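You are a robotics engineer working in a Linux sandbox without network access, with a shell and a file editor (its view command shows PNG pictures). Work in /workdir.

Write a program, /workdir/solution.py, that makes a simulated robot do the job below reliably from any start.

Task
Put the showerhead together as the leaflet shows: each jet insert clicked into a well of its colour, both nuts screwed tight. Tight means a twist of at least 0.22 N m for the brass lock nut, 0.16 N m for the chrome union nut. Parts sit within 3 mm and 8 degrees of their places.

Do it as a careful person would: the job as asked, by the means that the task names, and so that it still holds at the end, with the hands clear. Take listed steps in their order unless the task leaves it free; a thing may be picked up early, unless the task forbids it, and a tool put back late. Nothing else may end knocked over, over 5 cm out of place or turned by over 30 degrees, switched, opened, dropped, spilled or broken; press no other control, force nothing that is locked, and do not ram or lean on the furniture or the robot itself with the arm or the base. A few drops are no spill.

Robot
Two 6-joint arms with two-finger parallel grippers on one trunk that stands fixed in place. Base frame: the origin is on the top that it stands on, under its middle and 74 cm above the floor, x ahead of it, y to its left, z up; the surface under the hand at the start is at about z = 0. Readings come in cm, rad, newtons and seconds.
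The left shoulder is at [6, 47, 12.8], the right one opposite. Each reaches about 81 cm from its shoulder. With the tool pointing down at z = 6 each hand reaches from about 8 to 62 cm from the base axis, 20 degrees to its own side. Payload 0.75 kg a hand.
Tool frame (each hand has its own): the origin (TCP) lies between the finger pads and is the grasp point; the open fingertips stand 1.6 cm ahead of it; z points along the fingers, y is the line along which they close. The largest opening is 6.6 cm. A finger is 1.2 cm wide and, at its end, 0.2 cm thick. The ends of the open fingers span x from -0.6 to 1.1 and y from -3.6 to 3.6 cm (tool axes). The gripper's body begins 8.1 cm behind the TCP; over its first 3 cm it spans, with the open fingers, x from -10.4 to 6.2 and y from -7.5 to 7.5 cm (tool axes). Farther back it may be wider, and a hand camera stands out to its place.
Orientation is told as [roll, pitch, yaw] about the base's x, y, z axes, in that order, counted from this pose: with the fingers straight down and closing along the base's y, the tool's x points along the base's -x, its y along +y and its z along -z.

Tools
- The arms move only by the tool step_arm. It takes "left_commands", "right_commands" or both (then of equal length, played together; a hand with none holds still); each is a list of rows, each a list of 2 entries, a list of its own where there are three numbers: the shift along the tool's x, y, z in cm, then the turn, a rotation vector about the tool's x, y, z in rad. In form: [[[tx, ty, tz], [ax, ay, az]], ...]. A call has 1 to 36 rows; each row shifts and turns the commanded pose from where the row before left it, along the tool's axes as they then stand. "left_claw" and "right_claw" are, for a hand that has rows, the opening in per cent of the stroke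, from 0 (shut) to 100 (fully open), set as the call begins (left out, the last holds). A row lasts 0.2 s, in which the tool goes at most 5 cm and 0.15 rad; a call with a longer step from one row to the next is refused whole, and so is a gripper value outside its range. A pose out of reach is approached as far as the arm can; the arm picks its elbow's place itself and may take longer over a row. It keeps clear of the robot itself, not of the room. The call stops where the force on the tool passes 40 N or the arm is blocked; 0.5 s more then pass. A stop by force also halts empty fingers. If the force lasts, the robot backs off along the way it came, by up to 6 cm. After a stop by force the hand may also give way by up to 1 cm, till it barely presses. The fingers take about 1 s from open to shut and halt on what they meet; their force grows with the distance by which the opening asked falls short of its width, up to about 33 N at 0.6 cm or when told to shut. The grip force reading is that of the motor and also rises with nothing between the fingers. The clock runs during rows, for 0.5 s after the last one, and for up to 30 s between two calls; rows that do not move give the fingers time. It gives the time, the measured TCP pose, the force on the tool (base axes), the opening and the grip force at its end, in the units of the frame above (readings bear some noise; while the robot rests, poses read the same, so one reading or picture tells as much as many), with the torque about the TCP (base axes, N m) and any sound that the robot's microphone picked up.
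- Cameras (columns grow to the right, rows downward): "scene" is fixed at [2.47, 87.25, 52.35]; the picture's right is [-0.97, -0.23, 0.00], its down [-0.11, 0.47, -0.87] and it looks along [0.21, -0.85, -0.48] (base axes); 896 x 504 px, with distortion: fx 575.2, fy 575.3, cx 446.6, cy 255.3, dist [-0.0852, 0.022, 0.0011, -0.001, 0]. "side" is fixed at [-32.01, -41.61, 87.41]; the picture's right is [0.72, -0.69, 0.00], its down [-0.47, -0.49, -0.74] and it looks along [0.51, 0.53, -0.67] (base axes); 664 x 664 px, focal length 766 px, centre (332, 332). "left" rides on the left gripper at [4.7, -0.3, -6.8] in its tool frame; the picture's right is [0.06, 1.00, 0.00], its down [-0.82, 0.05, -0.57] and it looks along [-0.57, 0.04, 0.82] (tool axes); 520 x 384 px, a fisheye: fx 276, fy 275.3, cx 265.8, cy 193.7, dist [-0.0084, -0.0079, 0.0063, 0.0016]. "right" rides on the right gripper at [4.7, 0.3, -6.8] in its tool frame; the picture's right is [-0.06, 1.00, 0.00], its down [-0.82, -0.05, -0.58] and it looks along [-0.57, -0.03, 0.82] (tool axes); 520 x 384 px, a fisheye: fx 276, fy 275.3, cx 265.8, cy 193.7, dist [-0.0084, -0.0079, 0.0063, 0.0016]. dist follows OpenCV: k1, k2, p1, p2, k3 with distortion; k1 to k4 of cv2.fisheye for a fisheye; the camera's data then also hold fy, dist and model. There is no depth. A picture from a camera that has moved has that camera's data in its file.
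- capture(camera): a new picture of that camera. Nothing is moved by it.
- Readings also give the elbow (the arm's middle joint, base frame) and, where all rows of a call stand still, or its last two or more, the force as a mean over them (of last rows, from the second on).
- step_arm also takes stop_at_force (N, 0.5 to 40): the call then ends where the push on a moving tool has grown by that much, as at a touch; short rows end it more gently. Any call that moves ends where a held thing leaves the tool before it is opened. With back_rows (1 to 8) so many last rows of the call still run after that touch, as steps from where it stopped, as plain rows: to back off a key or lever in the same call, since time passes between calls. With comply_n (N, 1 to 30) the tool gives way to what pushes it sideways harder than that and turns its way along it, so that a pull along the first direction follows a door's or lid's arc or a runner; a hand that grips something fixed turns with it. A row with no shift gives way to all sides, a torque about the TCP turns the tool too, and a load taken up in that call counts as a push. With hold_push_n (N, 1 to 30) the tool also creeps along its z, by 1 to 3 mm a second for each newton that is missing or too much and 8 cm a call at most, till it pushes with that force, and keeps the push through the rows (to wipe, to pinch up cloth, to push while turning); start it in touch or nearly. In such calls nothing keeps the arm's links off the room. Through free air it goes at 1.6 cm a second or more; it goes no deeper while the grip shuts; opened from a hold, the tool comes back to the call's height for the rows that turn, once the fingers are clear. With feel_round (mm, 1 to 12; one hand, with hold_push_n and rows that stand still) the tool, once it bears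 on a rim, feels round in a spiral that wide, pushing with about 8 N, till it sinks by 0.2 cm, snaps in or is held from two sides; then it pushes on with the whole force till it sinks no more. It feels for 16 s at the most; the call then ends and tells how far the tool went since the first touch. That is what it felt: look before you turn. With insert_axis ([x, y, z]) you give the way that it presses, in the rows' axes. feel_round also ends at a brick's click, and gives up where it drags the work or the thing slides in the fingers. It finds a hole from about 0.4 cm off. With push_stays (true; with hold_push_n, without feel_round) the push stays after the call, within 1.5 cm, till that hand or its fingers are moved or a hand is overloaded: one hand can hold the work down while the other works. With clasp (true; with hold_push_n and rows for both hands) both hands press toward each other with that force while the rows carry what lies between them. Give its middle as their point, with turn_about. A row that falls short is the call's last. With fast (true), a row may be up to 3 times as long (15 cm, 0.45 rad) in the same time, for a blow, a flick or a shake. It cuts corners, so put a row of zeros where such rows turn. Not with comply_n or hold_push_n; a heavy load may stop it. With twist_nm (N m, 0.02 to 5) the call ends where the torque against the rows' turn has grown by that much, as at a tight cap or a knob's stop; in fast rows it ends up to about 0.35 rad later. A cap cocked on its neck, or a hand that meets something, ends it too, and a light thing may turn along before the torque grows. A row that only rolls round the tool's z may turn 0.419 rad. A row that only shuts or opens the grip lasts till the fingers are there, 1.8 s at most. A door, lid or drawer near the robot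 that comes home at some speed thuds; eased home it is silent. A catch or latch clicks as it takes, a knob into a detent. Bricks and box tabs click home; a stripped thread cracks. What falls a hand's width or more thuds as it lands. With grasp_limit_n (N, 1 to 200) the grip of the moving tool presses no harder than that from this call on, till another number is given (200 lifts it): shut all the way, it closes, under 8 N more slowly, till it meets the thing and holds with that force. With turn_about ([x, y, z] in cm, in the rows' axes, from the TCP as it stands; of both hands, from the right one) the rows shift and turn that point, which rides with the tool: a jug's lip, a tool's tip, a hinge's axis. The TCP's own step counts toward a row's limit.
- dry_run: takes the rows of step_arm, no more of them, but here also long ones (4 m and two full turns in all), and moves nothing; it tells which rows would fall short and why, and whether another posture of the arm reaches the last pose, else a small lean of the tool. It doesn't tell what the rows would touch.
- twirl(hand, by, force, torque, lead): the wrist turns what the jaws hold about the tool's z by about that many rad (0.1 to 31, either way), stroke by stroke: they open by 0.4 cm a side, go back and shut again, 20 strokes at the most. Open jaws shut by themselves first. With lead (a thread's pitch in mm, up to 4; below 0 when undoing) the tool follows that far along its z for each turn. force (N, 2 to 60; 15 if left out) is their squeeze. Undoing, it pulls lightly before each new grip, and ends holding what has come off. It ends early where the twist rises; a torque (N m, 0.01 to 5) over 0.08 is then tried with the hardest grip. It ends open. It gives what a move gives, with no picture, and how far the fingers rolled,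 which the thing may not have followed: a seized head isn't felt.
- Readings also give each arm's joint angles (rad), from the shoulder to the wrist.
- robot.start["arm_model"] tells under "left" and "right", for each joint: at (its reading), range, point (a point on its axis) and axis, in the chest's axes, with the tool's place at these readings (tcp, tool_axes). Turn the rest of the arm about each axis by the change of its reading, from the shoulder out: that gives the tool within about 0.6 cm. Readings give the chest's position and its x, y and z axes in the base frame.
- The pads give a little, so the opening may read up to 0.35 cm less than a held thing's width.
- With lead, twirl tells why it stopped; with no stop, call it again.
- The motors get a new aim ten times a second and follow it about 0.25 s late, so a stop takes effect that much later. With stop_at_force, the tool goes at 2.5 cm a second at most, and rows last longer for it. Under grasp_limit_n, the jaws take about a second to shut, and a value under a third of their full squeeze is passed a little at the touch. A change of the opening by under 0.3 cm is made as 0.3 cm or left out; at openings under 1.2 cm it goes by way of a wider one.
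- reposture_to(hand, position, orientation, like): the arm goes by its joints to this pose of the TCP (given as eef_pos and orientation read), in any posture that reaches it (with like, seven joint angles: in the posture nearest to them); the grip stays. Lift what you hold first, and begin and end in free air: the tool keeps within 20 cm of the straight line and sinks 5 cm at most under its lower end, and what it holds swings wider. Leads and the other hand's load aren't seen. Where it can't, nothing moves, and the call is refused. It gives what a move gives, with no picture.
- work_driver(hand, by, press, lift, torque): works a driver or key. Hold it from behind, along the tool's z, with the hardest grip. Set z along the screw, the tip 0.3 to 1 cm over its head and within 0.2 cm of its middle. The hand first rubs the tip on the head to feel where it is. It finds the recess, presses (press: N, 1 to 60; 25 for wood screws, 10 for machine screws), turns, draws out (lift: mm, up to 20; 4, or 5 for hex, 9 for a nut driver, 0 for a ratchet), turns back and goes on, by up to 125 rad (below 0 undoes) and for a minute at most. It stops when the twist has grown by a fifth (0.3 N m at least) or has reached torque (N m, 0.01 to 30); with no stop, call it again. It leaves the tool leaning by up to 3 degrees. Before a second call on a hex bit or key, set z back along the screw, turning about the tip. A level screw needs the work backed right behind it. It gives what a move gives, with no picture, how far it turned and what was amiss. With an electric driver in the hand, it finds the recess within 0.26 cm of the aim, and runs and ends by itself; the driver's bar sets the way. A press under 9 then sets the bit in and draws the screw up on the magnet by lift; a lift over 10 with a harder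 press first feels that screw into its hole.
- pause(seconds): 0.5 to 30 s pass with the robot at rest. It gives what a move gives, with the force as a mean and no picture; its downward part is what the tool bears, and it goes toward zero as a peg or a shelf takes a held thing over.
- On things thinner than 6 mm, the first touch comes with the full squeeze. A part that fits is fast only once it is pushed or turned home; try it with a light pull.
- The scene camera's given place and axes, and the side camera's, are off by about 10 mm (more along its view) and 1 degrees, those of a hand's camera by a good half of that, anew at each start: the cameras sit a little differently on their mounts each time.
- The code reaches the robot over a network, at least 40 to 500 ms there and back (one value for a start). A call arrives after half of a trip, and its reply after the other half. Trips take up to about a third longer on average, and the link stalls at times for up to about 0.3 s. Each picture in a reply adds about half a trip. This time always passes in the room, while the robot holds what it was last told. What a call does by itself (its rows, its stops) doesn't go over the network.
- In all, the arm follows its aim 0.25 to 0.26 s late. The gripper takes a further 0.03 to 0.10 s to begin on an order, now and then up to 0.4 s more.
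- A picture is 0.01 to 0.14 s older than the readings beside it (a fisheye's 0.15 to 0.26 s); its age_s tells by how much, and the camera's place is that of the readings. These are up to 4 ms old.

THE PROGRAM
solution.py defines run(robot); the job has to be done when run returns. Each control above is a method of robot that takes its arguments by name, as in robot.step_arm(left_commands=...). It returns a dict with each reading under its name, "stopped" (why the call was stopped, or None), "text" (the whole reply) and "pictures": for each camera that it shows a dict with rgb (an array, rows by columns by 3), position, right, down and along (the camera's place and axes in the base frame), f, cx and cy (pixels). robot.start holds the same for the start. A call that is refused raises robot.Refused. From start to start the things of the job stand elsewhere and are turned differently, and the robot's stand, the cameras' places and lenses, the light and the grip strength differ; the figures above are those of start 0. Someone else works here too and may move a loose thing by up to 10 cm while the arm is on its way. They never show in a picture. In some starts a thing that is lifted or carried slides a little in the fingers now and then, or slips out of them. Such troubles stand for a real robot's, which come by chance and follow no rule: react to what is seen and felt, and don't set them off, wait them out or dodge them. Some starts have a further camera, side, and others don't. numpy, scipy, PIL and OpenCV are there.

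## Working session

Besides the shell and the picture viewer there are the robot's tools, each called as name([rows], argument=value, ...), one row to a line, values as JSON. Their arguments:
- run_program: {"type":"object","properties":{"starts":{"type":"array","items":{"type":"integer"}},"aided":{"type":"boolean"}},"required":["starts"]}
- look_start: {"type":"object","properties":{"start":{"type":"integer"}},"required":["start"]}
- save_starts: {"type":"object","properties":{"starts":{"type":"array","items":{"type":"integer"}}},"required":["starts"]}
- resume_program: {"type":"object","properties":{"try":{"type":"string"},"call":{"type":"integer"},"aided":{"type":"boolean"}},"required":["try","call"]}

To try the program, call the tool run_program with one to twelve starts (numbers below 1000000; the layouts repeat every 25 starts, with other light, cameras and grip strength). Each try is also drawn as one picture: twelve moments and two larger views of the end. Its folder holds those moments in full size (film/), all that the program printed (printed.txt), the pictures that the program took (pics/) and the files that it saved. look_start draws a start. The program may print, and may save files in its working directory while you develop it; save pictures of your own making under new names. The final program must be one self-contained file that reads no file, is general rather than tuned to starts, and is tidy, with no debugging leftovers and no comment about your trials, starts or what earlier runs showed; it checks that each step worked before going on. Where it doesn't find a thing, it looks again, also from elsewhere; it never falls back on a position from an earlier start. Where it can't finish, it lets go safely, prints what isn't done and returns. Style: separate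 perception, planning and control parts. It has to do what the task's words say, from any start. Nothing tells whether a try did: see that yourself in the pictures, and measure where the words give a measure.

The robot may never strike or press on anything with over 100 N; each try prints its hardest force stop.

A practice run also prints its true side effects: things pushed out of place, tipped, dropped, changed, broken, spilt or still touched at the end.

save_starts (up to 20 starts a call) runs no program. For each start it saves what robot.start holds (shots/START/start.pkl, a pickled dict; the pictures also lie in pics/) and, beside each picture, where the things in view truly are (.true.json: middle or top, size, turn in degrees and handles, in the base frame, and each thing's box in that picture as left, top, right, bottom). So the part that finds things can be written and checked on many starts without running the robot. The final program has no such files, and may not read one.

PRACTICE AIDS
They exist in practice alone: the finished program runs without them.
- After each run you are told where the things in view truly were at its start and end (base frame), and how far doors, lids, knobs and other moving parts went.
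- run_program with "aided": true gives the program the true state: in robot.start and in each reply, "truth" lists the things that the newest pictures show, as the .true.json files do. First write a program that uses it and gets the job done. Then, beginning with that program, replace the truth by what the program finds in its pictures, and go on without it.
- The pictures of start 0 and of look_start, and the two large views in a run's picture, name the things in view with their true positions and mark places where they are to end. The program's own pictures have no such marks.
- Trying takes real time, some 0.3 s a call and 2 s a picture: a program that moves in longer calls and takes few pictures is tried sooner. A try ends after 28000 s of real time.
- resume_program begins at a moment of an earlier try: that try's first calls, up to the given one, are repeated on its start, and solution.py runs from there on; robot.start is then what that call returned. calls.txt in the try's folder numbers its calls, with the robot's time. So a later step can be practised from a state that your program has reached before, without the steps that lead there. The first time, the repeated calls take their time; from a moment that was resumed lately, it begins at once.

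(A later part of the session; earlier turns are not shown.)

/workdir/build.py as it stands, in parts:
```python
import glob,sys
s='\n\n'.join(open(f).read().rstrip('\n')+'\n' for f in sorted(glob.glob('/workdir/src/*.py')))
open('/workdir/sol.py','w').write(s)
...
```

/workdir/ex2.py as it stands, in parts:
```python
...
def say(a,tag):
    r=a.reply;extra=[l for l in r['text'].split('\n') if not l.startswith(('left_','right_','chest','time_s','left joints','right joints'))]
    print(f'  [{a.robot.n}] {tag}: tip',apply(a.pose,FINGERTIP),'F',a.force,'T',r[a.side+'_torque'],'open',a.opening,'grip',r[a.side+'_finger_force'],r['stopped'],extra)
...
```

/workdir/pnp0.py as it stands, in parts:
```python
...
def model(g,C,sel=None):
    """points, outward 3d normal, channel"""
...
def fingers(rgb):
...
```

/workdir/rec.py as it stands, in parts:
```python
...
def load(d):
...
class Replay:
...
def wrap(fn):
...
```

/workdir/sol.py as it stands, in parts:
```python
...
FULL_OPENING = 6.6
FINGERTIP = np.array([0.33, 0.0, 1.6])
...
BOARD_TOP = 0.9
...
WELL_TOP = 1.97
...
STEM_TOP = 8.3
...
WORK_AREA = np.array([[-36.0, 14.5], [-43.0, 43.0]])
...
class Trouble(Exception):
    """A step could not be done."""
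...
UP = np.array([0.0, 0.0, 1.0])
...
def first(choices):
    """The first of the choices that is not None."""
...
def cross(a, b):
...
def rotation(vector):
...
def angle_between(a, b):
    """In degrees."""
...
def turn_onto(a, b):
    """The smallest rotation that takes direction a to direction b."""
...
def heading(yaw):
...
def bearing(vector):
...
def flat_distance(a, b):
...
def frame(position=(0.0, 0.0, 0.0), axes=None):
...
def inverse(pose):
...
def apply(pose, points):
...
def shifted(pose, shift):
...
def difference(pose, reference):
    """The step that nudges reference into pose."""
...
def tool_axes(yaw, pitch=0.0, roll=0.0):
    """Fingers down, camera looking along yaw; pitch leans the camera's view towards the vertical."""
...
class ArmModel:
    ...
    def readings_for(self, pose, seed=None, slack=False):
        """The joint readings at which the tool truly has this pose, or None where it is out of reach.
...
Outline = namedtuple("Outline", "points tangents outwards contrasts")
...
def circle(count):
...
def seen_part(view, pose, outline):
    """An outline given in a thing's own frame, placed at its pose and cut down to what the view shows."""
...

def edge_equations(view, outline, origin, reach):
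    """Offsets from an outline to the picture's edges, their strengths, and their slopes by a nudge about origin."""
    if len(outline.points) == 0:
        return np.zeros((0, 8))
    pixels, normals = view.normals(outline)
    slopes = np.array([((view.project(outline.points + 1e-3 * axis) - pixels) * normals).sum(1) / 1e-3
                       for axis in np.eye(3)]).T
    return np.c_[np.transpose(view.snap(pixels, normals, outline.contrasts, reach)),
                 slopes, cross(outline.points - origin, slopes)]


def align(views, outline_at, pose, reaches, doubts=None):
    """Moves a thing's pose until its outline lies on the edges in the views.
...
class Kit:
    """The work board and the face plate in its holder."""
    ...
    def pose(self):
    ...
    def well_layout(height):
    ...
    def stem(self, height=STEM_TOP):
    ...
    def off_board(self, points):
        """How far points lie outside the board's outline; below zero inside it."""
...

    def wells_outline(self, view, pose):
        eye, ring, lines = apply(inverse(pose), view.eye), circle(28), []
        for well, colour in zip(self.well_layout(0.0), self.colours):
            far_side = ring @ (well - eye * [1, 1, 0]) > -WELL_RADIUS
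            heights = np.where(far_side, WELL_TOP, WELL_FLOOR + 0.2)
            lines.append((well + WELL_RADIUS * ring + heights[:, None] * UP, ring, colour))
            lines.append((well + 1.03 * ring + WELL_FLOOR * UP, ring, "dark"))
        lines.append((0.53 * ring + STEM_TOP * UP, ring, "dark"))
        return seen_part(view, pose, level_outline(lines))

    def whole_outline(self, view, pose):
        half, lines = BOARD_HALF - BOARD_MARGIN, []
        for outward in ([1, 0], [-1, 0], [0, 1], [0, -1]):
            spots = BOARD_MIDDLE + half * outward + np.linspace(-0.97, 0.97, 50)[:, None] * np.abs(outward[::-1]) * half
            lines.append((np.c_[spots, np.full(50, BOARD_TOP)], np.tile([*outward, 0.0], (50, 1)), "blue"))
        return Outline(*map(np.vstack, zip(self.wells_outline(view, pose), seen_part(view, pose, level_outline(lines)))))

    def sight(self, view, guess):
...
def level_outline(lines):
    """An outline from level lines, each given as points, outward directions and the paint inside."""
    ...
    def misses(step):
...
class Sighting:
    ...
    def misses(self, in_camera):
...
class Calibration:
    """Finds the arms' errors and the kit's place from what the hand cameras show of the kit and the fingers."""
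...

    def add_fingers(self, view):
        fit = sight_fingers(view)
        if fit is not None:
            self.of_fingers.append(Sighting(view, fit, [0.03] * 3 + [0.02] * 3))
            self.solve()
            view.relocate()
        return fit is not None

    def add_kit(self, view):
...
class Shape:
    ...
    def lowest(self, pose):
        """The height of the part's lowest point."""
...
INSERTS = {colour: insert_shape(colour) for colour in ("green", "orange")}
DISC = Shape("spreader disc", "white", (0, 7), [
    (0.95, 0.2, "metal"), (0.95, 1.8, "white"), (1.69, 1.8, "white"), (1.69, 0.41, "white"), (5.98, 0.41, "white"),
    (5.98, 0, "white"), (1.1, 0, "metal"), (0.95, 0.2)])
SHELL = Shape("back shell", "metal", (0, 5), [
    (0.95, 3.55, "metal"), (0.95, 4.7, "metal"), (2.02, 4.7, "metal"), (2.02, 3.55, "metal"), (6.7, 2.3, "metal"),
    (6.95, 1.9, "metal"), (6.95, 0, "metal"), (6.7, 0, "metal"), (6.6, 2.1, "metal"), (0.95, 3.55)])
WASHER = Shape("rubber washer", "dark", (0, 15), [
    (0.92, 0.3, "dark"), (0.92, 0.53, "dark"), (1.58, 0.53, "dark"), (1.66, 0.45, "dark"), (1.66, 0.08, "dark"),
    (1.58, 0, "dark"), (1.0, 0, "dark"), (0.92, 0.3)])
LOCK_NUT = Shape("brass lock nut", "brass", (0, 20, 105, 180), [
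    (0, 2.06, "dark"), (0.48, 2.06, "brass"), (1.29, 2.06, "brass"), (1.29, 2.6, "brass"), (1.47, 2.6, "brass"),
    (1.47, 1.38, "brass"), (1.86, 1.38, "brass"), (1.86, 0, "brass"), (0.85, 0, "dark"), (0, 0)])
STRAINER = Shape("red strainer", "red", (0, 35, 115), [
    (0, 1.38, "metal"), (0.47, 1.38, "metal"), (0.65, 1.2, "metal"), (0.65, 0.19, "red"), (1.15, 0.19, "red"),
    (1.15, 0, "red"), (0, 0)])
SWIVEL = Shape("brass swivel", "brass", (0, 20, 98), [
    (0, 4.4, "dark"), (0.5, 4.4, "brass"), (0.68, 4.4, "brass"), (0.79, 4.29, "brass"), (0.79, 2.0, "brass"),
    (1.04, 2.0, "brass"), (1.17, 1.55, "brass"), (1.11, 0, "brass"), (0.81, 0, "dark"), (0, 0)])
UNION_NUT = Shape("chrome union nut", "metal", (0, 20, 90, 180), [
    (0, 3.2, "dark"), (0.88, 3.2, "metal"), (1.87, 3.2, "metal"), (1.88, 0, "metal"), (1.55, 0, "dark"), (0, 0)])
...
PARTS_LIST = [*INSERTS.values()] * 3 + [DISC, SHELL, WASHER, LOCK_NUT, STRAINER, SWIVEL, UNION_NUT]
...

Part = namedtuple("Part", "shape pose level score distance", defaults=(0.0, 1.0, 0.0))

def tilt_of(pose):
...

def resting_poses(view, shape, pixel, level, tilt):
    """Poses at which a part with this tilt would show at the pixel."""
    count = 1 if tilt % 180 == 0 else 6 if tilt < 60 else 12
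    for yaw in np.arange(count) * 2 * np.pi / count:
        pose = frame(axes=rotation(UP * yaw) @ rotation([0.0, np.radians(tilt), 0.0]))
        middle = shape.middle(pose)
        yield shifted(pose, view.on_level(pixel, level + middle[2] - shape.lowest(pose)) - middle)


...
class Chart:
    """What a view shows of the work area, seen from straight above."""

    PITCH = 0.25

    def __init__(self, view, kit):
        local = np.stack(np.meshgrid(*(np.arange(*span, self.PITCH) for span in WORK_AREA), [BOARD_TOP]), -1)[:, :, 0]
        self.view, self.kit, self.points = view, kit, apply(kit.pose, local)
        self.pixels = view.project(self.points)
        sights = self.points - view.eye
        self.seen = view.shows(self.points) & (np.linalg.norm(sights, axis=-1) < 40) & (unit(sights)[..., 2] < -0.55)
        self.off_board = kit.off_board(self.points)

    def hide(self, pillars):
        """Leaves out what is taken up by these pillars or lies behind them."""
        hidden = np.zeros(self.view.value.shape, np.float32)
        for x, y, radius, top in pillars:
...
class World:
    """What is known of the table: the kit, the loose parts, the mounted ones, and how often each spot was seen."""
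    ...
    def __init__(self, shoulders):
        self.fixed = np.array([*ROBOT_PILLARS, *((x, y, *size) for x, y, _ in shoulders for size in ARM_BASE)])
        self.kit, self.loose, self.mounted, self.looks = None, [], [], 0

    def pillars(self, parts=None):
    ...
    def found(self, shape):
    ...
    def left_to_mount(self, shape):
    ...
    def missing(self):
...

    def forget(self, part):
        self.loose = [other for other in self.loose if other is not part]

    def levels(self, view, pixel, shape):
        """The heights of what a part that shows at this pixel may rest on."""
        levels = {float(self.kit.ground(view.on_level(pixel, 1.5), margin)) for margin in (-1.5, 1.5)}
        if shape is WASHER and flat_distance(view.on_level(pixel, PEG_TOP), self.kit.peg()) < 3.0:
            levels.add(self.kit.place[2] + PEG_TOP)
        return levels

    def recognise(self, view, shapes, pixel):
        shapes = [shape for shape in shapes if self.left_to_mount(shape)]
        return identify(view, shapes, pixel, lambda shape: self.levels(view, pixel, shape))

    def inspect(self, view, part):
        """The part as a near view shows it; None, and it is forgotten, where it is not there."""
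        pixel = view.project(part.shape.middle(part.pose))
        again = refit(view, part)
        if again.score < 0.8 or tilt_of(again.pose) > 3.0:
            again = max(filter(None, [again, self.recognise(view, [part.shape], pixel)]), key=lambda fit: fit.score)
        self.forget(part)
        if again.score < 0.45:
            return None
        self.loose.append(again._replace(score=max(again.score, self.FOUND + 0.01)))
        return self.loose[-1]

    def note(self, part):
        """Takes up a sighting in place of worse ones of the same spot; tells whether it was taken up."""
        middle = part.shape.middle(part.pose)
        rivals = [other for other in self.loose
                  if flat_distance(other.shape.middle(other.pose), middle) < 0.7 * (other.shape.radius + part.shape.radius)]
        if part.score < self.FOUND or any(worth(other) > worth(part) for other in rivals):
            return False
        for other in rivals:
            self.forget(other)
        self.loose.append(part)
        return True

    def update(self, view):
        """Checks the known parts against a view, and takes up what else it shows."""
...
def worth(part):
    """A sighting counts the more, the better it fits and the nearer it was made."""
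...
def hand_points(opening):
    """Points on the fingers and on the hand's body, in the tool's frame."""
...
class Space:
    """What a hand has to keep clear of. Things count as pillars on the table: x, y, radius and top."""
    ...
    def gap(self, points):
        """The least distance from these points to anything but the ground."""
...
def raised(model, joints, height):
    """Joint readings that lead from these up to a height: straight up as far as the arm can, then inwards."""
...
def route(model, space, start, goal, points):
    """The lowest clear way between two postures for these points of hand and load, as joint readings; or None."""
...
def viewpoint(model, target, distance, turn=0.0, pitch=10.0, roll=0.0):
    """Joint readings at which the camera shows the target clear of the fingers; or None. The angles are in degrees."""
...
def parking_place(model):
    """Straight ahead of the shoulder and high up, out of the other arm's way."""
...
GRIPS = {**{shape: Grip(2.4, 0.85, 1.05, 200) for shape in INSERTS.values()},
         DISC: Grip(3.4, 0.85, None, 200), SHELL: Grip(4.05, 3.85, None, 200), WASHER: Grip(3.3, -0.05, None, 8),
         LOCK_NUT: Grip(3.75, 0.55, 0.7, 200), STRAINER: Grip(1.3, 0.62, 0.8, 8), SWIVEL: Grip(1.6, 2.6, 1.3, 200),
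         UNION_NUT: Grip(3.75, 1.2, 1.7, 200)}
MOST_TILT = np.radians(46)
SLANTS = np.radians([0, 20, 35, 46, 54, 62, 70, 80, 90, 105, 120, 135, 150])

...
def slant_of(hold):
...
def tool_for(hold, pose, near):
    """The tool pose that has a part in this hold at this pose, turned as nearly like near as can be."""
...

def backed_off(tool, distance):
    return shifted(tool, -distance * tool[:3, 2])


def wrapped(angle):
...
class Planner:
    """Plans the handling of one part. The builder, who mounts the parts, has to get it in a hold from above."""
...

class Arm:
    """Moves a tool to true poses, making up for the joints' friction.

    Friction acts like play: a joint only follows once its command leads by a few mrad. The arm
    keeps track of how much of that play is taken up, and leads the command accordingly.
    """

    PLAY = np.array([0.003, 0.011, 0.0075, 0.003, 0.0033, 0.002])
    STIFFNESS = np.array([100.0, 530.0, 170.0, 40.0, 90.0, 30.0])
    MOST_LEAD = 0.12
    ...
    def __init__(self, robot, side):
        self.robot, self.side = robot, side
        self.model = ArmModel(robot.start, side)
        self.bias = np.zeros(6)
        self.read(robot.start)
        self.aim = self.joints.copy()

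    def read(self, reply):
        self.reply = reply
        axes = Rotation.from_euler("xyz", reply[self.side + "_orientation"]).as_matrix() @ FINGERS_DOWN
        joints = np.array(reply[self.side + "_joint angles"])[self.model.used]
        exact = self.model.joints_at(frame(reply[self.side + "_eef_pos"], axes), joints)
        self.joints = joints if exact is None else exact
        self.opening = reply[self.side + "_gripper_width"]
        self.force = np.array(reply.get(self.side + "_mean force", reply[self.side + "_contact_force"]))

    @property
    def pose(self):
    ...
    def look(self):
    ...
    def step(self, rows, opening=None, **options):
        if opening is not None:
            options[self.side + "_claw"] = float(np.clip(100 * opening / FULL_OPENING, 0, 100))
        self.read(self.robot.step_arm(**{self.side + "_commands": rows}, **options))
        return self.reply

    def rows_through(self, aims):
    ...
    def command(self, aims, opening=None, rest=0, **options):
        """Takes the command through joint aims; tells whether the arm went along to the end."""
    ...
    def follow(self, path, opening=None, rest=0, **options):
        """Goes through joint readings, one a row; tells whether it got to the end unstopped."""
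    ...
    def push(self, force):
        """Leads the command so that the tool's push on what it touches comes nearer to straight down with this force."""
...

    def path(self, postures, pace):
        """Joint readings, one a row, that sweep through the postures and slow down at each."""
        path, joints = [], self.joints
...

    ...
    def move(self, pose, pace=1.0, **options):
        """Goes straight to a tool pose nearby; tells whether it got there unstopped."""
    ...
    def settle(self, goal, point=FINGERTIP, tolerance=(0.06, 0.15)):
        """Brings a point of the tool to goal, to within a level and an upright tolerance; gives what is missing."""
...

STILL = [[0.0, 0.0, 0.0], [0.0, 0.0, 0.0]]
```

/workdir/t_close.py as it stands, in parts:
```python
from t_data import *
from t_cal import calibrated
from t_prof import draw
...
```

```bash
cd /workdir; python3 - <<'EOF'
s=open('src/60_arm.py').read()
s=s.replace('''class Arm:
    """Moves''','''STILL = [[0.0, 0.0, 0.0], [0.0, 0.0, 0.0]]
Load = namedtuple("Load", "shape hold")


class Arm:
    """Moves''').replace('''

STILL = [[0.0, 0.0, 0.0], [0.0, 0.0, 0.0]]
''' if False else '@@@','')
s=s[:s.rindex('\n\nSTILL = ')]
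s=s.replace('''        self.bias = np.zeros(6)
        self.read(robot.start)
''','''        self.bias, self.load, self.snaps = np.zeros(6), None, 0
        self.read(robot.start)
''')
s=s.replace('''        self.reply = reply
''','''        self.snaps += "snap" in reply["text"]
''')
s=s.replace('''reply[self.side + "_contact_force"]))
''','''reply[self.side + "_contact_force"]))
        self.twist = reply[self.side + "_torque"][2]
''')
s=s.replace('''        self.read(self.robot.step_arm(**{self.side + "_commands": rows}, **options))
        return self.reply
''','''        reply = self.robot.step_arm(**{self.side + "_commands": rows}, **options)
        self.read(reply)
        return reply

    def shut(self, force):
        self.step([STILL] * 7, 0.0, grasp_limit_n=force)

    def open(self, opening):
        self.relax()
        self.step([STILL] * 4, opening)
        self.load = None
''')
s=s.replace('''    def path(self, postures, pace):''','''    def relax(self):
        """Takes back the command's lead, so that the tool no longer presses on anything."""
        slack = np.clip(self.aim, *(self.joints + self.bias + side * self.PLAY for side in (-1, 1)))
        if np.abs(slack - self.aim).max() > 0.002:
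            self.command([(self.aim + slack) / 2, slack])

    def path(self, postures, pace):''')
s+='''
    def lower(self, tool, heights, firmness=4.5):
        """Goes down by way of these heights over a tool pose, until the tool bears on something; tells whether it does."""
        free = np.clip(self.force[2], 0.0, 3.0)
        for height in heights:
            if not self.move(shifted(tool, height * UP), CREEP, rest=2) or self.force[2] > free + firmness:
                return True
        return False
'''
s=s.replace('''Load = namedtuple("Load", "shape hold")
''','''# Paces, as shares of the full one.
CREEP, SLOW = 0.07, 0.4
Load = namedtuple("Load", "shape hold")
''')
open('src/60_arm.py','w').write(s)

s=open('src/45_parts.py').read()
s=s.replace('''def resting_poses(''','''def fit_held(view, shape, hold):
    """A held part's pose in the tool's frame, and how well it fits. It may have slid and turned between the pads."""
    def fit_from(x, z, turn):
        guess = shifted(frame(FINGERTIP, rotation([0.0, turn, 0.0])) @ frame(-FINGERTIP) @ hold, [x, 0.0, z])

        def doubts(pose):
            now = inverse(view.tool) @ pose
            miss = shape.middle(now) - shape.middle(guess) * [1, 0, 1]
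            return np.r_[miss / [0.2, 0.05, 0.2], now[1, 2] / 0.02, cross(now[:3, 2], guess[:3, 2])[1] / 0.15]

        fit = align([view], shape.outline, view.tool @ guess, (8, 5, 3, 2, 2), doubts)
        return inverse(view.tool) @ fit.pose, fit.share - 0.06 * any((x, z, turn))

    slips = [(0.0, 0.0, 0.0), (0.0, 0.5, 0.0), (0.0, -0.5, 0.0), (0.5, 0.0, 0.0), (-0.5, 0.0, 0.0), (0.5, 0.5, 0.0),
             (-0.5, 0.5, 0.0), (0.0, 0.0, 0.35), (0.0, 0.0, -0.35)]
    return max(itertools.starmap(fit_from, slips), key=lambda result: result[1])


def resting_poses(''')
s=s.replace('''    def forget(self, part):
        self.loose = [other for other in self.loose if other is not part]
''','''    def forget(self, part):
        self.loose = [other for other in self.loose if other is not part]

    def rivals(self, part):
        """The loose parts that are taken to be where this one is."""
        middle = part.shape.middle(part.pose)
        return [other for other in self.loose
                if flat_distance(other.shape.middle(other.pose), middle) < 0.7 * (other.shape.radius + part.shape.radius)]

    def clear(self, part):
        for other in self.rivals(part):
            self.forget(other)
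''')
s=s.replace('''        middle = part.shape.middle(part.pose)
        rivals = [other for other in self.loose
                  if flat_distance(other.shape.middle(other.pose), middle) < 0.7 * (other.shape.radius + part.shape.radius)]
        if part.score < self.FOUND or any(worth(other) > worth(part) for other in rivals):
            return False
        for other in rivals:
            self.forget(other)
''','''        if part.score < self.FOUND or any(worth(other) > worth(part) for other in self.rivals(part)):
            return False
        self.clear(part)
''')
s=s.replace('''        self.forget(part)
        if again.score < 0.45:
            return None
''','''        self.forget(part)
        if again.score < 0.45:
            self.look_again(part.pose[:3, 3])
            return None
        self.clear(again)
''')
s=s.replace('''    def note(self, part):''','''    def look_again(self, near):
        """Counts the ground round a point as unseen, and all else as seen less."""
        around = np.linalg.norm(apply(self.kit.pose, Chart.GRID) - near, axis=-1) < 13.0
        self.looks = np.where(around, 0.0, np.minimum(self.looks, 1.0))

    def note(self, part):''')
s=s.replace('''    PITCH = 0.25

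    def __init__(self, view, kit):
        local = np.stack(np.meshgrid(*(np.arange(*span, self.PITCH) for span in WORK_AREA), [BOARD_TOP]), -1)[:, :, 0]
        self.view, self.kit, self.points = view, kit, apply(kit.pose, local)
''','''    PITCH = 0.25
    GRID = np.stack(np.meshgrid(np.arange(*WORK_AREA[0], PITCH), np.arange(*WORK_AREA[1], PITCH), [BOARD_TOP]), -1)[:, :, 0]

    def __init__(self, view, kit):
        self.view, self.kit, self.points = view, kit, apply(kit.pose, self.GRID)
''')
s=s.replace('''        self.kit, self.loose, self.mounted, self.looks = None, [], [], 0
''','''        self.kit, self.loose, self.mounted = None, [], []
        self.looks = np.zeros(Chart.GRID.shape[:2])
''')
open('src/45_parts.py','w').write(s)

s=open('src/30_kit.py').read()
s=s.replace('''    def wells_outline(self, view, pose):
        eye, ring, lines = apply(inverse(pose), view.eye), circle(28), []
        for well, colour in zip(self.well_layout(0.0), self.colours):
''','''    def wells_outline(self, view, pose, wells=range(6)):
        """The outline of these wells and of the stem's top."""
        eye, ring, lines = apply(inverse(pose), view.eye), circle(28), []
        for well, colour in ((self.well_layout(0.0)[k], self.colours[k]) for k in wells):
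''')
s=s.replace('''        return Outline(*map(np.vstack, zip(self.wells_outline(view, pose), seen_part(view, pose, level_outline(lines)))))
''','''        return joined([self.wells_outline(view, pose), seen_part(view, pose, level_outline(lines))])
''')
open('src/30_kit.py','w').write(s)
s=open('src/20_pictures.py').read()
s=s.replace('''def edge_equations(''','''def joined(outlines):
    return Outline(*map(np.vstack, zip(*outlines)))


def edge_equations(''')
open('src/20_pictures.py','w').write(s)
EOF
cat > src/47_stack.py <<'EOF'
# =============================================================================
# Perception: the face plate and what is mounted on it
# =============================================================================

# Heights of a part's foot: where it first meets what guides it, where it comes to rest, and where it ends up.
Seat = namedtuple("Seat", "entry rest home")
SEATS = {**{shape: Seat(WELL_TOP, 1.55, 1.45) for shape in INSERTS.values()},
         DISC: Seat(STEM_TOP, 3.37, 3.37), SHELL: Seat(4.75, 2.0, 2.0), WASHER: Seat(STEM_TOP, 6.7, 6.7),
         LOCK_NUT: Seat(STEM_TOP, 7.5, 7.2), STRAINER: Seat(9.8, 9.26, 9.26), SWIVEL: Seat(10.64, 9.45, 9.45),
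         UNION_NUT: Seat(13.85, 9.7, 8.7)}


class Stack:
    """The face plate, which has some play in its holder, and the parts on it by their places in its frame."""

    def __init__(self, kit):
        self.kit, self.pose, self.parts, self.empty_wells = kit, kit.pose, [], list(range(6))

    def free_well(self, shape):
        return next((k for k in self.empty_wells if shape is INSERTS[self.kit.colours[k]]), None)

    def place(self, shape):
        """Where the next part of this shape is to end up, in the plate's frame."""
        well, height = self.free_well(shape), SEATS[shape].home
        return height * UP if well is None else Kit.well_layout(height)[well]

    def target(self, shape, height):
        """The pose of the next part of this shape when its foot is at this height over its place."""
        return frame(apply(self.pose, [*self.place(shape)[:2], height]))

    def add(self, shape):
        self.parts.append((shape, self.place(shape)))
        self.empty_wells = [k for k in self.empty_wells if k != self.free_well(shape)]

    def outline(self, view, pose):
        """What shows best where the plate is: its wells and inserts, later its stem's top, last the lock nut."""
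        shapes = [shape for shape, _ in self.parts]
        guides = [LOCK_NUT] if LOCK_NUT in shapes else [] if DISC in shapes else INSERTS.values()
        return joined([shape.outline(view, pose @ frame(place)) for shape, place in self.parts if shape in guides]
                      + [self.kit.wells_outline(view, pose, self.empty_wells)] * (LOCK_NUT not in shapes))

    def measure(self, view):
        """Takes up where the view shows the plate; tells whether it does show it."""
        def doubts(pose):
            return difference(pose, self.kit.pose) / [0.5, 0.5, 0.03, 0.002, 0.002, 0.05]

        fit = max((align([view], self.outline, guess, (8, 5, 3, 2), doubts) for guess in (self.pose, self.kit.pose)),
                  key=lambda fit: fit.share)
        if fit.share > 0.45:
            self.pose = fit.pose
        return fit.share > 0.45

    def sight(self, view, shape, height):
        """The fit of the next part of this shape, near its place and at about this height."""
        target = self.target(shape, height)
        fits = [align([view], shape.outline, shifted(target, rise * UP), (6, 4, 3, 2),
                      lambda pose: np.r_[(pose[:2, 3] - target[:2, 3]) / 0.3, pose[:2, 2] / 0.1])
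                for rise in (0.0, 0.45, -0.45, 0.9)]
        return max(fits, key=lambda fit: fit.share - 0.05 * abs(fit.pose[2, 3] - target[2, 3]))
EOF
cat > src/70_handling.py <<'EOF'
# =============================================================================
# Control: looking round, and taking and putting down parts
# =============================================================================

# Where to look for the face plate, and from which sides: distance, turn, pitch and roll.
PLATE_SEARCH = ((32.0, 8.0), (32.0, 24.0), (32.0, -8.0), (20.0, 8.0), (44.0, 12.0))
CALIBRATION_VIEWS = {"left": ((19, -70, 0, 0), (19, 70, 10, 0), (19, 0, -25, 0), (19, 0, 10, 22)),
                     "right": ((19, -45, 0, 0), (19, 45, 0, 0), (19, 0, -25, 0), (19, 0, 0, 22))}


class Handling:
    """Both arms, of which one works while the other is parked. The builder mounts; the helper passes parts to it."""

    def __init__(self, robot):
        self.builder, self.helper = self.arms = Arm(robot, "left"), Arm(robot, "right")
        self.world = World([arm.model.shoulder for arm in self.arms])
        self.at_work = list(self.arms)

    def go(self, arm, posture, opening=None):
        """Takes an arm to a posture by a clear way."""
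        for other in self.at_work:
            if other is not arm:
                self.travel(other, parking_place(other.model))
        self.at_work = [arm]
        self.travel(arm, posture, opening)

    def travel(self, arm, posture, opening=None):
        points = hand_points(round(max(arm.opening, opening or 0.0), 1))
        if arm.load is not None:
            points = np.vstack([points, apply(arm.load.hold, arm.load.shape.surface)])
        way = None if posture is None else route(arm.model, Space(self.world), arm.joints, posture, points)
        if way is None:
            raise Trouble(f"the {arm.side} arm has no clear way")
        arrived = arm.travel(way, 1.0 if arm.load is None else 0.7, opening=opening, rest=1)
        self.check_grip(arm)
        if not arrived:
            raise Trouble(f"the {arm.side} arm was stopped on its way")

    def park(self):
        for arm in self.at_work:
            self.travel(arm, parking_place(arm.model))
        self.at_work = []

    def look_at(self, arm, target, sides):
        """A view of the target from the first of these sides where the hand has room."""
        postures = (viewpoint(arm.model, target, *side) for side in sides)
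        space, points = Space(self.world), hand_points(FULL_OPENING)
        self.go(arm, first(posture for posture in postures if posture is not None
                           and space.gap(apply(arm.model.tool(posture), points)) > 0.24), FULL_OPENING)
        return arm.look()

    def calibrate(self):
        """Finds the kit, and with it each arm's errors."""
        calibration = Calibration()
        for arm in self.arms:
            for (x, y), turn in zip(PLATE_SEARCH * 2, itertools.cycle((0, 30, -30))):
                target = np.array([x, y, WELL_TOP]) if self.world.kit is None else self.world.kit.stem(WELL_TOP)
                view = self.look_at(arm, target, [(25, turn, 15)])
                if calibration.add_fingers(view) and calibration.add_kit(view):
                    break
            else:
                raise Trouble(f"the {arm.side} hand's camera does not show the face plate")
            self.world.kit = calibration.kit
            for distance, turn, pitch, roll in CALIBRATION_VIEWS[arm.side]:
                for extra in (0, 15, -15):
                    side = (distance + abs(extra) / 5, turn + extra, pitch, roll)
                    if calibration.add_kit(self.look_at(arm, calibration.kit.stem(WELL_TOP), [side])):
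                        break

    def search(self, shapes, most_looks):
        """Looks round until none of these shapes is missing."""
        for count in range(most_looks):
            if not set(shapes) & set(self.world.missing()):
                return
            arm, spot = next_look(self.world, self.arms, self.at_work)
            turn = 0 if count < 12 else (35, -35, 0)[count % 3]
            self.world.count_look(spot)
            self.world.update(self.look_at(arm, spot, [(26, turn), (26, 0), (30, 60), (30, -60)]))

    def look_closely(self, part):
        """Makes sure of how a part lies or leans, by a near view of its top."""
        middle = part.shape.middle(part.pose)
        arm = self.builder if flat_distance(middle, self.builder.model.shoulder) < 54 else self.helper
        facing = bearing(-part.pose[:3, 2]) - bearing(middle - arm.model.shoulder)
        sides = [(distance, np.degrees(wrapped(facing + aside)), -10) for distance in (15, 17.5)
                 for aside in (0.0, 0.6, -0.6, np.pi, 1.2, -1.2)]
        seen = self.world.inspect(self.look_at(arm, middle, sides + [(24, 0)]), part)
        if seen is not None:
            self.world.replace(seen, seen._replace(distance=min(seen.distance, NEAR)))

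    def choose(self, shapes, failed):
        """The part of one of these shapes that is easiest to take, and how to take it."""
        for _ in range(6):
            self.search(shapes, 40)
            parts = [part for shape in shapes for part in self.world.found(shape)[:self.world.left_to_mount(shape)]]
            doubtful = [part for part in parts if tilt_of(part.pose) > 3.0 and part.distance > NEAR]
            if not doubtful:
                break
            for part in doubtful:
                self.look_closely(part)
        plans, models = [], [arm.model for arm in self.arms]
        for part in sorted(parts, key=lambda part: tilt_of(part.pose)):
            grasp = Planner(self.world, self.builder.model, part).grasp(models, part.pose, failed)
            plans += [] if grasp is None else [(part, grasp)]
            if grasp is not None and grasp.cost < 0.3:
                break
        if not plans:
            raise Trouble("it cannot be taken where it lies" if parts else "it is not to be found")
        return min(plans, key=lambda plan: plan[1].cost)

    def fetch(self, shapes):
        """Gets a part of one of these shapes into the builder's hand, in a hold from above."""
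        failed = []
        for _ in range(14):
            for arm in self.arms:
                if arm.load is not None and (arm is self.helper or abs(slant_of(arm.load.hold)) > UPRIGHT):
                    self.put_down(arm)
            if self.builder.load is not None:
                return
            part, grasp = self.choose(shapes, failed)
            if not self.take(self.builder if grasp.model is self.builder.model else self.helper, part, grasp):
                failed.append(grasp.tool)
        raise Trouble("it could not be taken")

    def take(self, arm, part, grasp):
        """Takes a part up if it is where it was; tells whether nothing went wrong with the grasp."""
        shape = part.shape
        self.go(arm, arm.model.readings_for(backed_off(grasp.tool, grasp.hover)), grasp.opening)
        view = arm.look()
        seen = self.world.inspect(view, part)
        self.world.update(view)
        if seen is None or moved(part, seen):
            return True
        tool = tool_for(grasp.hold, seen.pose, grasp.tool[:3, :3])
        if not self.close_in(arm, tool):
            arm.move(backed_off(tool, grasp.hover), SLOW)
            return False
        hold = inverse(arm.pose) @ seen.pose
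        arm.shut(GRIPS[shape].force)
        if not fits_between(shape, arm.opening):
            arm.open(grasp.opening)
            arm.move(backed_off(tool, grasp.hover), SLOW)
            return False
        self.world.clear(seen)
        arm.load = Load(shape, shifted(hold, [0.0, -shape.middle(hold)[1], 0.0]))
        self.lift(arm, 3.5)
        self.check_hold(arm)
        return True

    @staticmethod
    def close_in(arm, tool):
        """Brings the open fingers round a part, along their length; tells whether they got there freely."""
        for distance, pace in ((0.7, SLOW), (0.3, CREEP), (0.0, CREEP)):
            if not arm.move(backed_off(tool, distance), pace) or -arm.force @ tool[:3, 2] > 10.0:
                return False
        return np.linalg.norm(arm.settle(apply(tool, FINGERTIP), FINGERTIP, (0.1, 0.15))) < 0.4

    def lift(self, arm, height):
        start = arm.pose
        arm.move(shifted(start, 0.5 * UP), 2 * CREEP)
        arm.travel(raised(arm.model, arm.joints, start[2, 3] + height)[-1:], SLOW, rest=1)
        self.check_grip(arm)

    def check_grip(self, arm):
        if arm.load is not None and not fits_between(arm.load.shape, arm.opening):
            self.world.look_again(arm.pose[:3, 3] * [1, 1, 0])
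            name, arm.load = arm.load.shape.name, None
            raise Trouble(f"the {name} slipped out of the fingers")

    def check_hold(self, arm):
        """Sees how the part now lies in the fingers."""
        self.check_grip(arm)
        hold, share = fit_held(arm.look(), *arm.load)
        if share > 0.3:
            arm.load = arm.load._replace(hold=hold)
        return arm.load.hold

    def put_down(self, arm):
        """Lets go of the held part on a free spot, standing if that can be."""
        shape, hold = arm.load
        placing = Planner(self.world, self.builder.model, Part(shape, arm.pose @ hold)).placing(arm.model, hold)
        if placing is None:
            raise Trouble(f"there is no room to put down the {shape.name}")
        self.go(arm, arm.model.readings_for(shifted(placing.tool, 1.5 * UP)))
        level, hold = shape.lowest(placing.rest), self.check_hold(arm)
        tool = shifted(placing.tool, (level - shape.lowest(placing.tool @ hold)) * UP)
        arm.move(shifted(tool, 0.7 * UP), SLOW / 2)
        arm.lower(tool, (0.35, 0.1, -0.1, -0.3), 3.5)
        self.check_grip(arm)
        arm.open(min(arm.opening + 1.6, FULL_OPENING))
        self.lift(arm, 3.5)
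        part = Part(shape, placing.rest, level, World.FOUND + 0.01, 2 * NEAR)
        self.world.loose.append(part)
        if tilt_of(tool @ hold) > 5.0:
            self.world.inspect(self.look_at(arm, shape.middle(part.pose), [(17, turn) for turn in (0, 60, -60)]), part)
EOF
cat > src/75_assembly.py <<'EOF'
# =============================================================================
# Control: mounting the parts
# =============================================================================

# The twist that a nut needs, in N m, and its thread's pitch.
THREADS = {LOCK_NUT: (0.22, 0.12), UNION_NUT: (0.16, 0.15)}
STROKE = 4.8
# Where to try a part in turn, as shifts from where its place is seen to be.
TRIALS = [np.zeros(3)] * 2 + [size * heading(np.radians(turn)) for size, turns in ((0.15, (0, 180, 90, 270)), (0.28, (45, 225, 135, 315)))
                              for turn in turns]


class Assembly(Handling):
    """Builds the showerhead up on its face plate."""

    def __init__(self, robot):
        super().__init__(robot)
        self.stack = None

    def prepare(self):
        self.calibrate()
        self.stack = Stack(self.world.kit)
        self.search(PARTS_LIST, 24)
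        self.stack.measure(self.look_at_stack(WELL_TOP))

    def look_at_stack(self, height, turn=0):
        return self.look_at(self.builder, apply(self.stack.pose, height * UP), [(19 if height < 4 else 15, turn, 12)])

    def mount(self):
        """Mounts the part in the builder's hand, and sees that it is home."""
        arm, shape = self.builder, self.builder.load.shape
        yaw = mounting_yaw(arm.model, self.stack, shape)
        self.set_in(shape, yaw)
        if shape in INSERTS.values():
            self.click_in(shape, yaw)
        else:
            arm.open(arm.opening + GRIPS[shape].width / 2.5)
        if shape in THREADS:
            self.screw_on(shape)
        self.lift(arm, 3.5)
        self.confirm(shape)

    def set_in(self, shape, yaw):
        """Lowers the held part onto its place, until it rests there."""
        arm, seat = self.builder, SEATS[shape]
        for trial, shift in enumerate(TRIALS):
            def tool_at(height):
                return tool_for(arm.load.hold, shifted(self.stack.target(shape, height), shift), tool_axes(yaw))

            if trial == 0:
                self.go(arm, arm.model.readings_for(tool_at(seat.entry + 1.3)))
            else:
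                arm.move(tool_at(seat.entry + 1.3), SLOW / 2, rest=1)
            hold = self.check_hold(arm)
            for height in (0.8, 0.5, 0.25):
                arm.move(tool_at(seat.entry + height), CREEP)
            arm.settle(apply(tool_at(seat.entry + 0.25), hold[:3, 3]), hold[:3, 3], (0.08, 0.2))
            arm.lower(tool_at(0.0), descent(seat))
            if self.height_of_load() > seat.rest + 0.22:
                arm.push(10.0)
                arm.lower(tool_at(0.0), [height for height in descent(seat) if height < self.height_of_load() - 0.2], 8.0)
            self.check_hold(arm)
            if self.height_of_load() < seat.rest + 0.25:
                return
            arm.relax()
        raise Trouble("it does not go onto its place")

    def height_of_load(self):
        return apply(inverse(self.stack.pose), (self.builder.pose @ self.builder.load.hold)[:3, 3])[2]

    def click_in(self, shape, yaw):
        """Presses the insert that rests in its well until it clicks: held at first, and then with shut fingertips."""
        arm, snaps = self.builder, self.builder.snaps
        for force in (12, 18, 24, 29):
            if arm.snaps == snaps:
                arm.push(force)
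        arm.open(arm.opening + 1.0)
        if arm.snaps > snaps:
            return
        top = self.stack.target(shape, SEATS[shape].rest + shape.height)[:3, 3]
        tool = frame(top - tool_axes(yaw) @ FINGERTIP, tool_axes(yaw))
        arm.move(shifted(tool, 1.0 * UP), SLOW / 2)
        arm.step([STILL] * 5, 0.6)
        arm.move(shifted(tool, 0.4 * UP), CREEP)
        arm.settle(top + 0.4 * UP, FINGERTIP, (0.12, 0.2))
        arm.lower(tool, (0.1, -0.15, -0.4, -0.6))
        for force in (12, 20, 27, 32, 35):
            if arm.snaps == snaps:
                arm.push(force)
        arm.relax()

    def screw_on(self, shape):
        """Turns the nut that rests on its thread, stroke by stroke, until it is tight."""
        arm, (needed, pitch), seat = self.builder, THREADS[shape], SEATS[shape]
        height, nearly_tight, free = seat.rest, False, []
        for _ in range(16):
            height = self.grip_nut(shape, height)
            if nearly_tight:
                twist = self.tighten(np.median(free) + 1.4 * needed) - np.median(free)
                nearly_tight = twist > 0.5 * needed
                if twist > 1.25 * needed:
                    arm.open(arm.opening + 1.3)
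                    return
            else:
                nearly_tight = not self.turn_nut(pitch, free)
            arm.open(arm.opening + 1.3)
        raise Trouble("it does not get tight")

    def grip_nut(self, shape, height):
        """Grips the nut round the wrist's own axis, with the wrist turned back; gives the nut's height."""
        arm = self.builder
        arm.travel([np.r_[arm.joints[:5], STROKE / 2]], 1.25, rest=1)
        fit = self.stack.sight(arm.look(), shape, height)
        if fit.share > 0.4:
            height = float(np.clip(fit.pose[2, 3] - self.stack.pose[2, 3], SEATS[shape].home, SEATS[shape].rest + 0.3))
        foot = (fit.pose if fit.share > 0.4 else self.stack.target(shape, height))[:3, 3]
        tips = np.r_[foot[:2], self.stack.pose[2, 3] + height + GRIPS[shape].tips]
        axes = turn_onto(arm.pose[:3, 2], -UP) @ arm.pose[:3, :3]
        arm.move(frame(tips + FINGERTIP[2] * UP, axes), CREEP)
        arm.settle(tips, FINGERTIP * UP, (0.08, 0.12))
        arm.shut(GRIPS[shape].force)
        return height

    def turn_nut(self, pitch, free):
        """One stroke, sinking with the thread; tells whether it ran freely to its end, and notes the twist of that."""
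        arm, start = self.builder, self.builder.joints
        end = arm.model.readings_for(shifted(arm.pose, -(0.04 + pitch * STROKE / (2 * np.pi)) * UP), start, slack=True)
        for quarter in np.array_split(np.linspace(start, end - [0, 0, 0, 0, 0, STROKE], 49)[1:], 4):
            if not arm.follow(quarter, twist_nm=0.1):
                free += [0.1] * (not free)
                return False
            free.append(arm.twist)
        return True

    def tighten(self, goal):
        """Turns on in small steps until the twist reads goal; gives the most that it read."""
        arm, most = self.builder, 0.0
        for _ in range(36):
            arm.command([arm.aim - [0, 0, 0, 0, 0, 0.04]])
            most = max(most, arm.twist)
            if most >= goal:
                break
        return most

    def confirm(self, shape):
        """Sees that the part just mounted is at its place, and where the plate now is."""
        home = SEATS[shape].home
        self.world.mounted.append(Part(shape, self.stack.target(shape, home)))
        for turn in (0, 45, -45):
            view = self.look_at_stack(home + shape.height / 2, turn)
            fit = self.stack.sight(view, shape, home)
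            miss = fit.pose[:3, 3] - self.stack.target(shape, home)[:3, 3]
            if fit.share > 0.4 and np.hypot(*miss[:2]) < 0.5 and abs(miss[2]) < 0.3 and tilt_of(fit.pose) < 7.0:
                self.stack.add(shape)
                self.stack.measure(view)
                return
        self.world.mounted.pop()
        raise Trouble("it is not seen at its place")
EOF
cat > src/80_job.py <<'EOF'
# =============================================================================
# The job
# =============================================================================

def build(assembly):
    """Mounts the parts in the leaflet's order; the inserts in any order."""
    assembly.prepare()
    for shape in PARTS_LIST:
        shapes = [other for other in INSERTS.values() if assembly.world.left_to_mount(other)] or [shape]
        for attempt in range(5):
            try:
                assembly.fetch(shapes)
                assembly.mount()
                break
            except Trouble as trouble:
                print(f"{' or '.join(other.name for other in shapes)}: {trouble}")
        else:
            return


def run(robot):
    assembly = Assembly(robot)
    try:
        build(assembly)
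    except Trouble as trouble:
        print(trouble)
    assembly.park()
    left = [shape.name for shape in dict.fromkeys(PARTS_LIST) if assembly.world.left_to_mount(shape)]
    print("Not mounted: " + ", ".join(left) if left else "The showerhead is put together.")
EOF
python3 - <<'EOF'
s=open('/workdir/src/55_grasps.py').read()
s=s.replace('''def backed_off(''','''def fits_between(shape, opening):
    """Whether fingers that have shut to this opening can have the part between them."""
    return GRIPS[shape].width - 0.6 < opening < max(GRIPS[shape].width, min(2 * shape.radius, shape.height + 1.0)) + 0.5


def moved(part, seen):
    """Whether a part is seen too far from where it was taken to be for a plan to hold."""
    return (flat_distance(part.shape.middle(part.pose), part.shape.middle(seen.pose)) > 0.8
            or angle_between(part.pose[:3, 2], seen.pose[:3, 2]) > 12.0)


def mounting_yaw(model, stack, shape):
    """An insert is held with the fingers passing on both sides of the stem, any other part with the wrist untwisted."""
    target = stack.target(shape, 0.0)[:3, 3]
    outward, radial = bearing(target - model.shoulder), target - stack.pose[:3, 3]
    return outward + (0.0 if np.linalg.norm(radial) < 1.0 else wrapped(2 * (bearing(radial) - outward)) / 2)


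def descent(seat):
    """The heights by which a part is lowered onto its place: close together where it may meet something."""
    between = np.arange(seat.entry - 1.0, seat.rest + 0.5, -0.7)
    return sorted({seat.entry - 0.05, seat.entry - 0.3, *between, *(seat.rest + np.array([0.1, -0.1, -0.3]))}, reverse=True)


def backed_off(''')
s=s.replace('''SLANTS =''','''UPRIGHT = np.radians(12)
SLANTS =''')
open('/workdir/src/55_grasps.py','w').write(s)
s=open('/workdir/src/50_space.py').read()
s+='''

def next_look(world, arms, at_work):
    """The arm and the spot to look at next: much ground near the board that is seen little, and not far to go."""
    points = apply(world.kit.pose, Chart.GRID[::4, ::4])
    need = 0.15 ** world.looks[::4, ::4] * np.where(world.kit.off_board(points) < 9.0, 1.0, 0.2)
    need = cv2.blur(need, (21, 21), borderType=cv2.BORDER_CONSTANT)
    choices = []
    for spot, gain in zip(points[7:-4:6, 7:-7:6].reshape(-1, 3), need[7:-4:6, 7:-7:6].ravel()):
        for arm in arms:
            if 20.0 < flat_distance(spot, arm.model.shoulder) < 50.0:
                way = flat_distance(spot, arm.pose[:3, 3]) + (0.0 if arm in at_work else 150.0)
                choices.append((gain / (60.0 + way), arm, spot))
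    return max(choices, key=lambda choice: choice[0])[1:]
'''
open('/workdir/src/50_space.py','w').write(s)
s=open('/workdir/src/45_parts.py').read()
s=s.replace('''    def look_again(self, near):
        """Counts the ground round a point as unseen, and all else as seen less."""
        around = np.linalg.norm(apply(self.kit.pose, Chart.GRID) - near, axis=-1) < 13.0
        self.looks = np.where(around, 0.0, np.minimum(self.looks, 1.0))
''','''    def around(self, point, radius):
        return np.linalg.norm(apply(self.kit.pose, Chart.GRID) - point, axis=-1) < radius

    def count_look(self, spot):
        """Counts the ground round a spot as half seen, whether or not a view can show it."""
        self.looks = self.looks + 0.5 * self.around(spot, 12.0)

    def look_again(self, near):
        """Counts the ground round a point as unseen, and all else as seen once."""
        self.looks = np.where(self.around(near, 13.0), 0.0, 1.0)
''')
s=s.replace('''    def rivals(self, part):''','''    def replace(self, part, other):
        self.forget(part)
        self.loose.append(other)

    def rivals(self, part):''')
s=s.replace('''Part = namedtuple(''','''# A sighting from no farther than this tells surely how a part lies.
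NEAR = 19.0
Part = namedtuple(''')
open('/workdir/src/45_parts.py','w').write(s)
EOF
cat > trace.py <<'EOF'
"""dev: traces the program's steps into out.txt (also in replays)."""
import sys;sys.path.insert(0,'/workdir')
import sol,rec,numpy as np,time,cv2
from sol import *
np.set_printoptions(precision=2,suppress=True,linewidth=200)
R=[None];DEPTH=[0];ON=[True];HOOK={}
def now():
    r=R[0];return f"[{r.n} t{getattr(r,'last',r.start).get('time_s',0):.0f}]"
def say(*a): print(now(),' '*DEPTH[0],*a)
def truth(shape,mid):
    T=[t for t in (R[0].truth or []) if t['name']==shape.name]
    if not T: return ''
    t=min(T,key=lambda t:np.linalg.norm(np.array(t['centre'])-mid));return f"err{mid-np.array(t['centre'])} T{t['tilt']}"
def show(x):
    if isinstance(x,Part): m=x.shape.middle(x.pose);return f"<{x.shape.name} {m} t{tilt_of(x.pose):.0f} h{np.degrees(bearing(x.pose[:3,2])):.0f} s{x.score:.2f} d{x.distance:.0f} {truth(x.shape,m)}>"
    if isinstance(x,Grasp): return f"<grasp c{x.cost:.1f} {'L' if x.model.shoulder[1]>0 else 'R'} slant{np.degrees(slant_of(x.hold)):.0f} tilt{angle_between(x.tool[:3,2],-UP):.0f} yaw{np.degrees(bearing(-x.tool[:3,0])):.0f}>"
    if isinstance(x,Shape): return x.name
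    if isinstance(x,Arm): return x.side
    if isinstance(x,Fit): return f"<fit {x.pose[:3,3]} t{tilt_of(x.pose):.1f} share{x.share:.2f}>"
    if isinstance(x,(list,tuple)): return '('+', '.join(map(show,x[:7]))+')'
    if isinstance(x,np.ndarray) and x.shape==(4,4): return f"P{x[:3,3]}"
    if isinstance(x,View): return 'view'
    if isinstance(x,float): return f'{x:.2f}'
    return str(x)
def patch(cls,name,before=None,after=None):
    raw=cls.__dict__[name] if isinstance(cls,type) else getattr(cls,name);static=isinstance(raw,staticmethod);f=raw.__func__ if static else raw
    def g(*a,**k):
        if before: say(name,before(*a,**k))
        DEPTH[0]+=bool(before)
        try: r=f(*a,**k)
        except Trouble as e:
            if before or after: say(name,'TROUBLE',e)
            raise
        finally: DEPTH[0]-=bool(before)
        if after:
            t=after(r,*a,**k)
            if t is not None: say(name,'->',t)
        if name in HOOK: HOOK[name](r,*a,**k)
        return r
    setattr(cls,name,staticmethod(g) if static else g)
def state(a):
    foot=f" foot{(a.pose@a.load.hold)[:3,3]}" if a.load else f" tip{apply(a.pose,FINGERTIP)}"
    return f"{foot} F{a.force} o{a.opening}"+(f" snaps{a.snaps}" if a.snaps else '')
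def odd(r,a,*x,**k):
    t=[l for l in r['text'].split('\n') if not l.startswith(('left_','right_','chest','time_s','left joints','right joints'))]
    return ' | '.join(t)[:200]+state(a) if t else None
patch(Arm,'step',after=odd)
patch(Arm,'lower',after=lambda r,a,*x:f"{r}{state(a)}")
patch(Arm,'push',after=lambda r,a,f:f"{f}{state(a)}")
patch(Arm,'shut',after=lambda r,a,f:state(a))
patch(Arm,'settle',after=lambda r,a,*x:f"{r}" if np.abs(r).max()>.12 else None)
patch(Calibration,'add_kit',after=lambda r,c,v:None if r else 'MISSED')
patch(Calibration,'add_fingers',after=lambda r,c,v:None if r else 'MISSED')
CAL=[None];_s=Calibration.solve
def solve(c): _s(c);CAL[0]=c
Calibration.solve=solve
patch(Handling,'calibrate',after=lambda r,h:f"{h.world.kit.place} rms {np.sqrt((CAL[0].misses.reshape(-1,6)**2).mean(1)).round(1)}")
patch(sol,'next_look',after=lambda r,w,*a:f"{show(r)} missing {len(w.missing())}")
patch(Assembly,'prepare',after=lambda r,h:'\n'+'\n'.join('      '+show(p) for p in h.world.loose if p.score<.7 or tilt_of(p.pose)>3)+f" n={len(h.world.loose)} missing {show(h.world.missing())}")
patch(Handling,'take',before=lambda h,a,p,g:show(p)+show(g),after=lambda r,*a:None if r else 'FAILED')
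patch(World,'inspect',after=lambda r,*a:show(r))
def held(r,v,sh,h):
    m=sh.middle(v.tool@r[0]);return f"{h[:3,3]} sl{np.degrees(slant_of(h)):.1f} => {r[0][:3,3]} sl{np.degrees(slant_of(r[0])):.1f} share{r[1]:.2f} {truth(sh,m)}"
patch(sol,'fit_held',after=held)
patch(Handling,'put_down',before=lambda h,a:state(a))
patch(Handling,'look_closely',before=lambda h,p:show(p))
patch(Assembly,'mount',before=lambda h:show(h.builder.load.shape)+' '+show(h.stack.target(h.builder.load.shape,SEATS[h.builder.load.shape].rest)))
patch(Stack,'measure',after=lambda r,s,v:f"{r} {s.pose[:3,3]} yaw{np.degrees(bearing(s.pose[:3,0])):.1f}")
patch(Stack,'sight',after=lambda r,s,v,sh,h:show(r)+' '+truth(sh,sh.middle(r.pose)))
patch(Assembly,'turn_nut',after=lambda r,h,p,f:f"{r} {np.array(f[-4:])}{state(h.builder)} j6 {h.builder.joints[5]:.2f}")
patch(Assembly,'tighten',after=lambda r,h,g:f"goal {g:.2f} got {r:.2f}{state(h.builder)} j6 {h.builder.joints[5]:.2f}")
def traced(robot): R[0]=robot;sol.run(robot)
run=rec.wrap(traced)
def replay(d,stop=None):
    R[0]=rec.Replay('/workdir/runs/'+d,stop)
    try: sol.run(R[0])
    except rec.End as e: print(e)
EOF
mv trace.py tracer.py; cat > devsol.py <<'EOF'
import sys; sys.path.insert(0,'/workdir')
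from tracer import run
EOF
cp devsol.py solution.py; python3 build.py; python3 -c "import tracer"
```

```text
2024 lines
```

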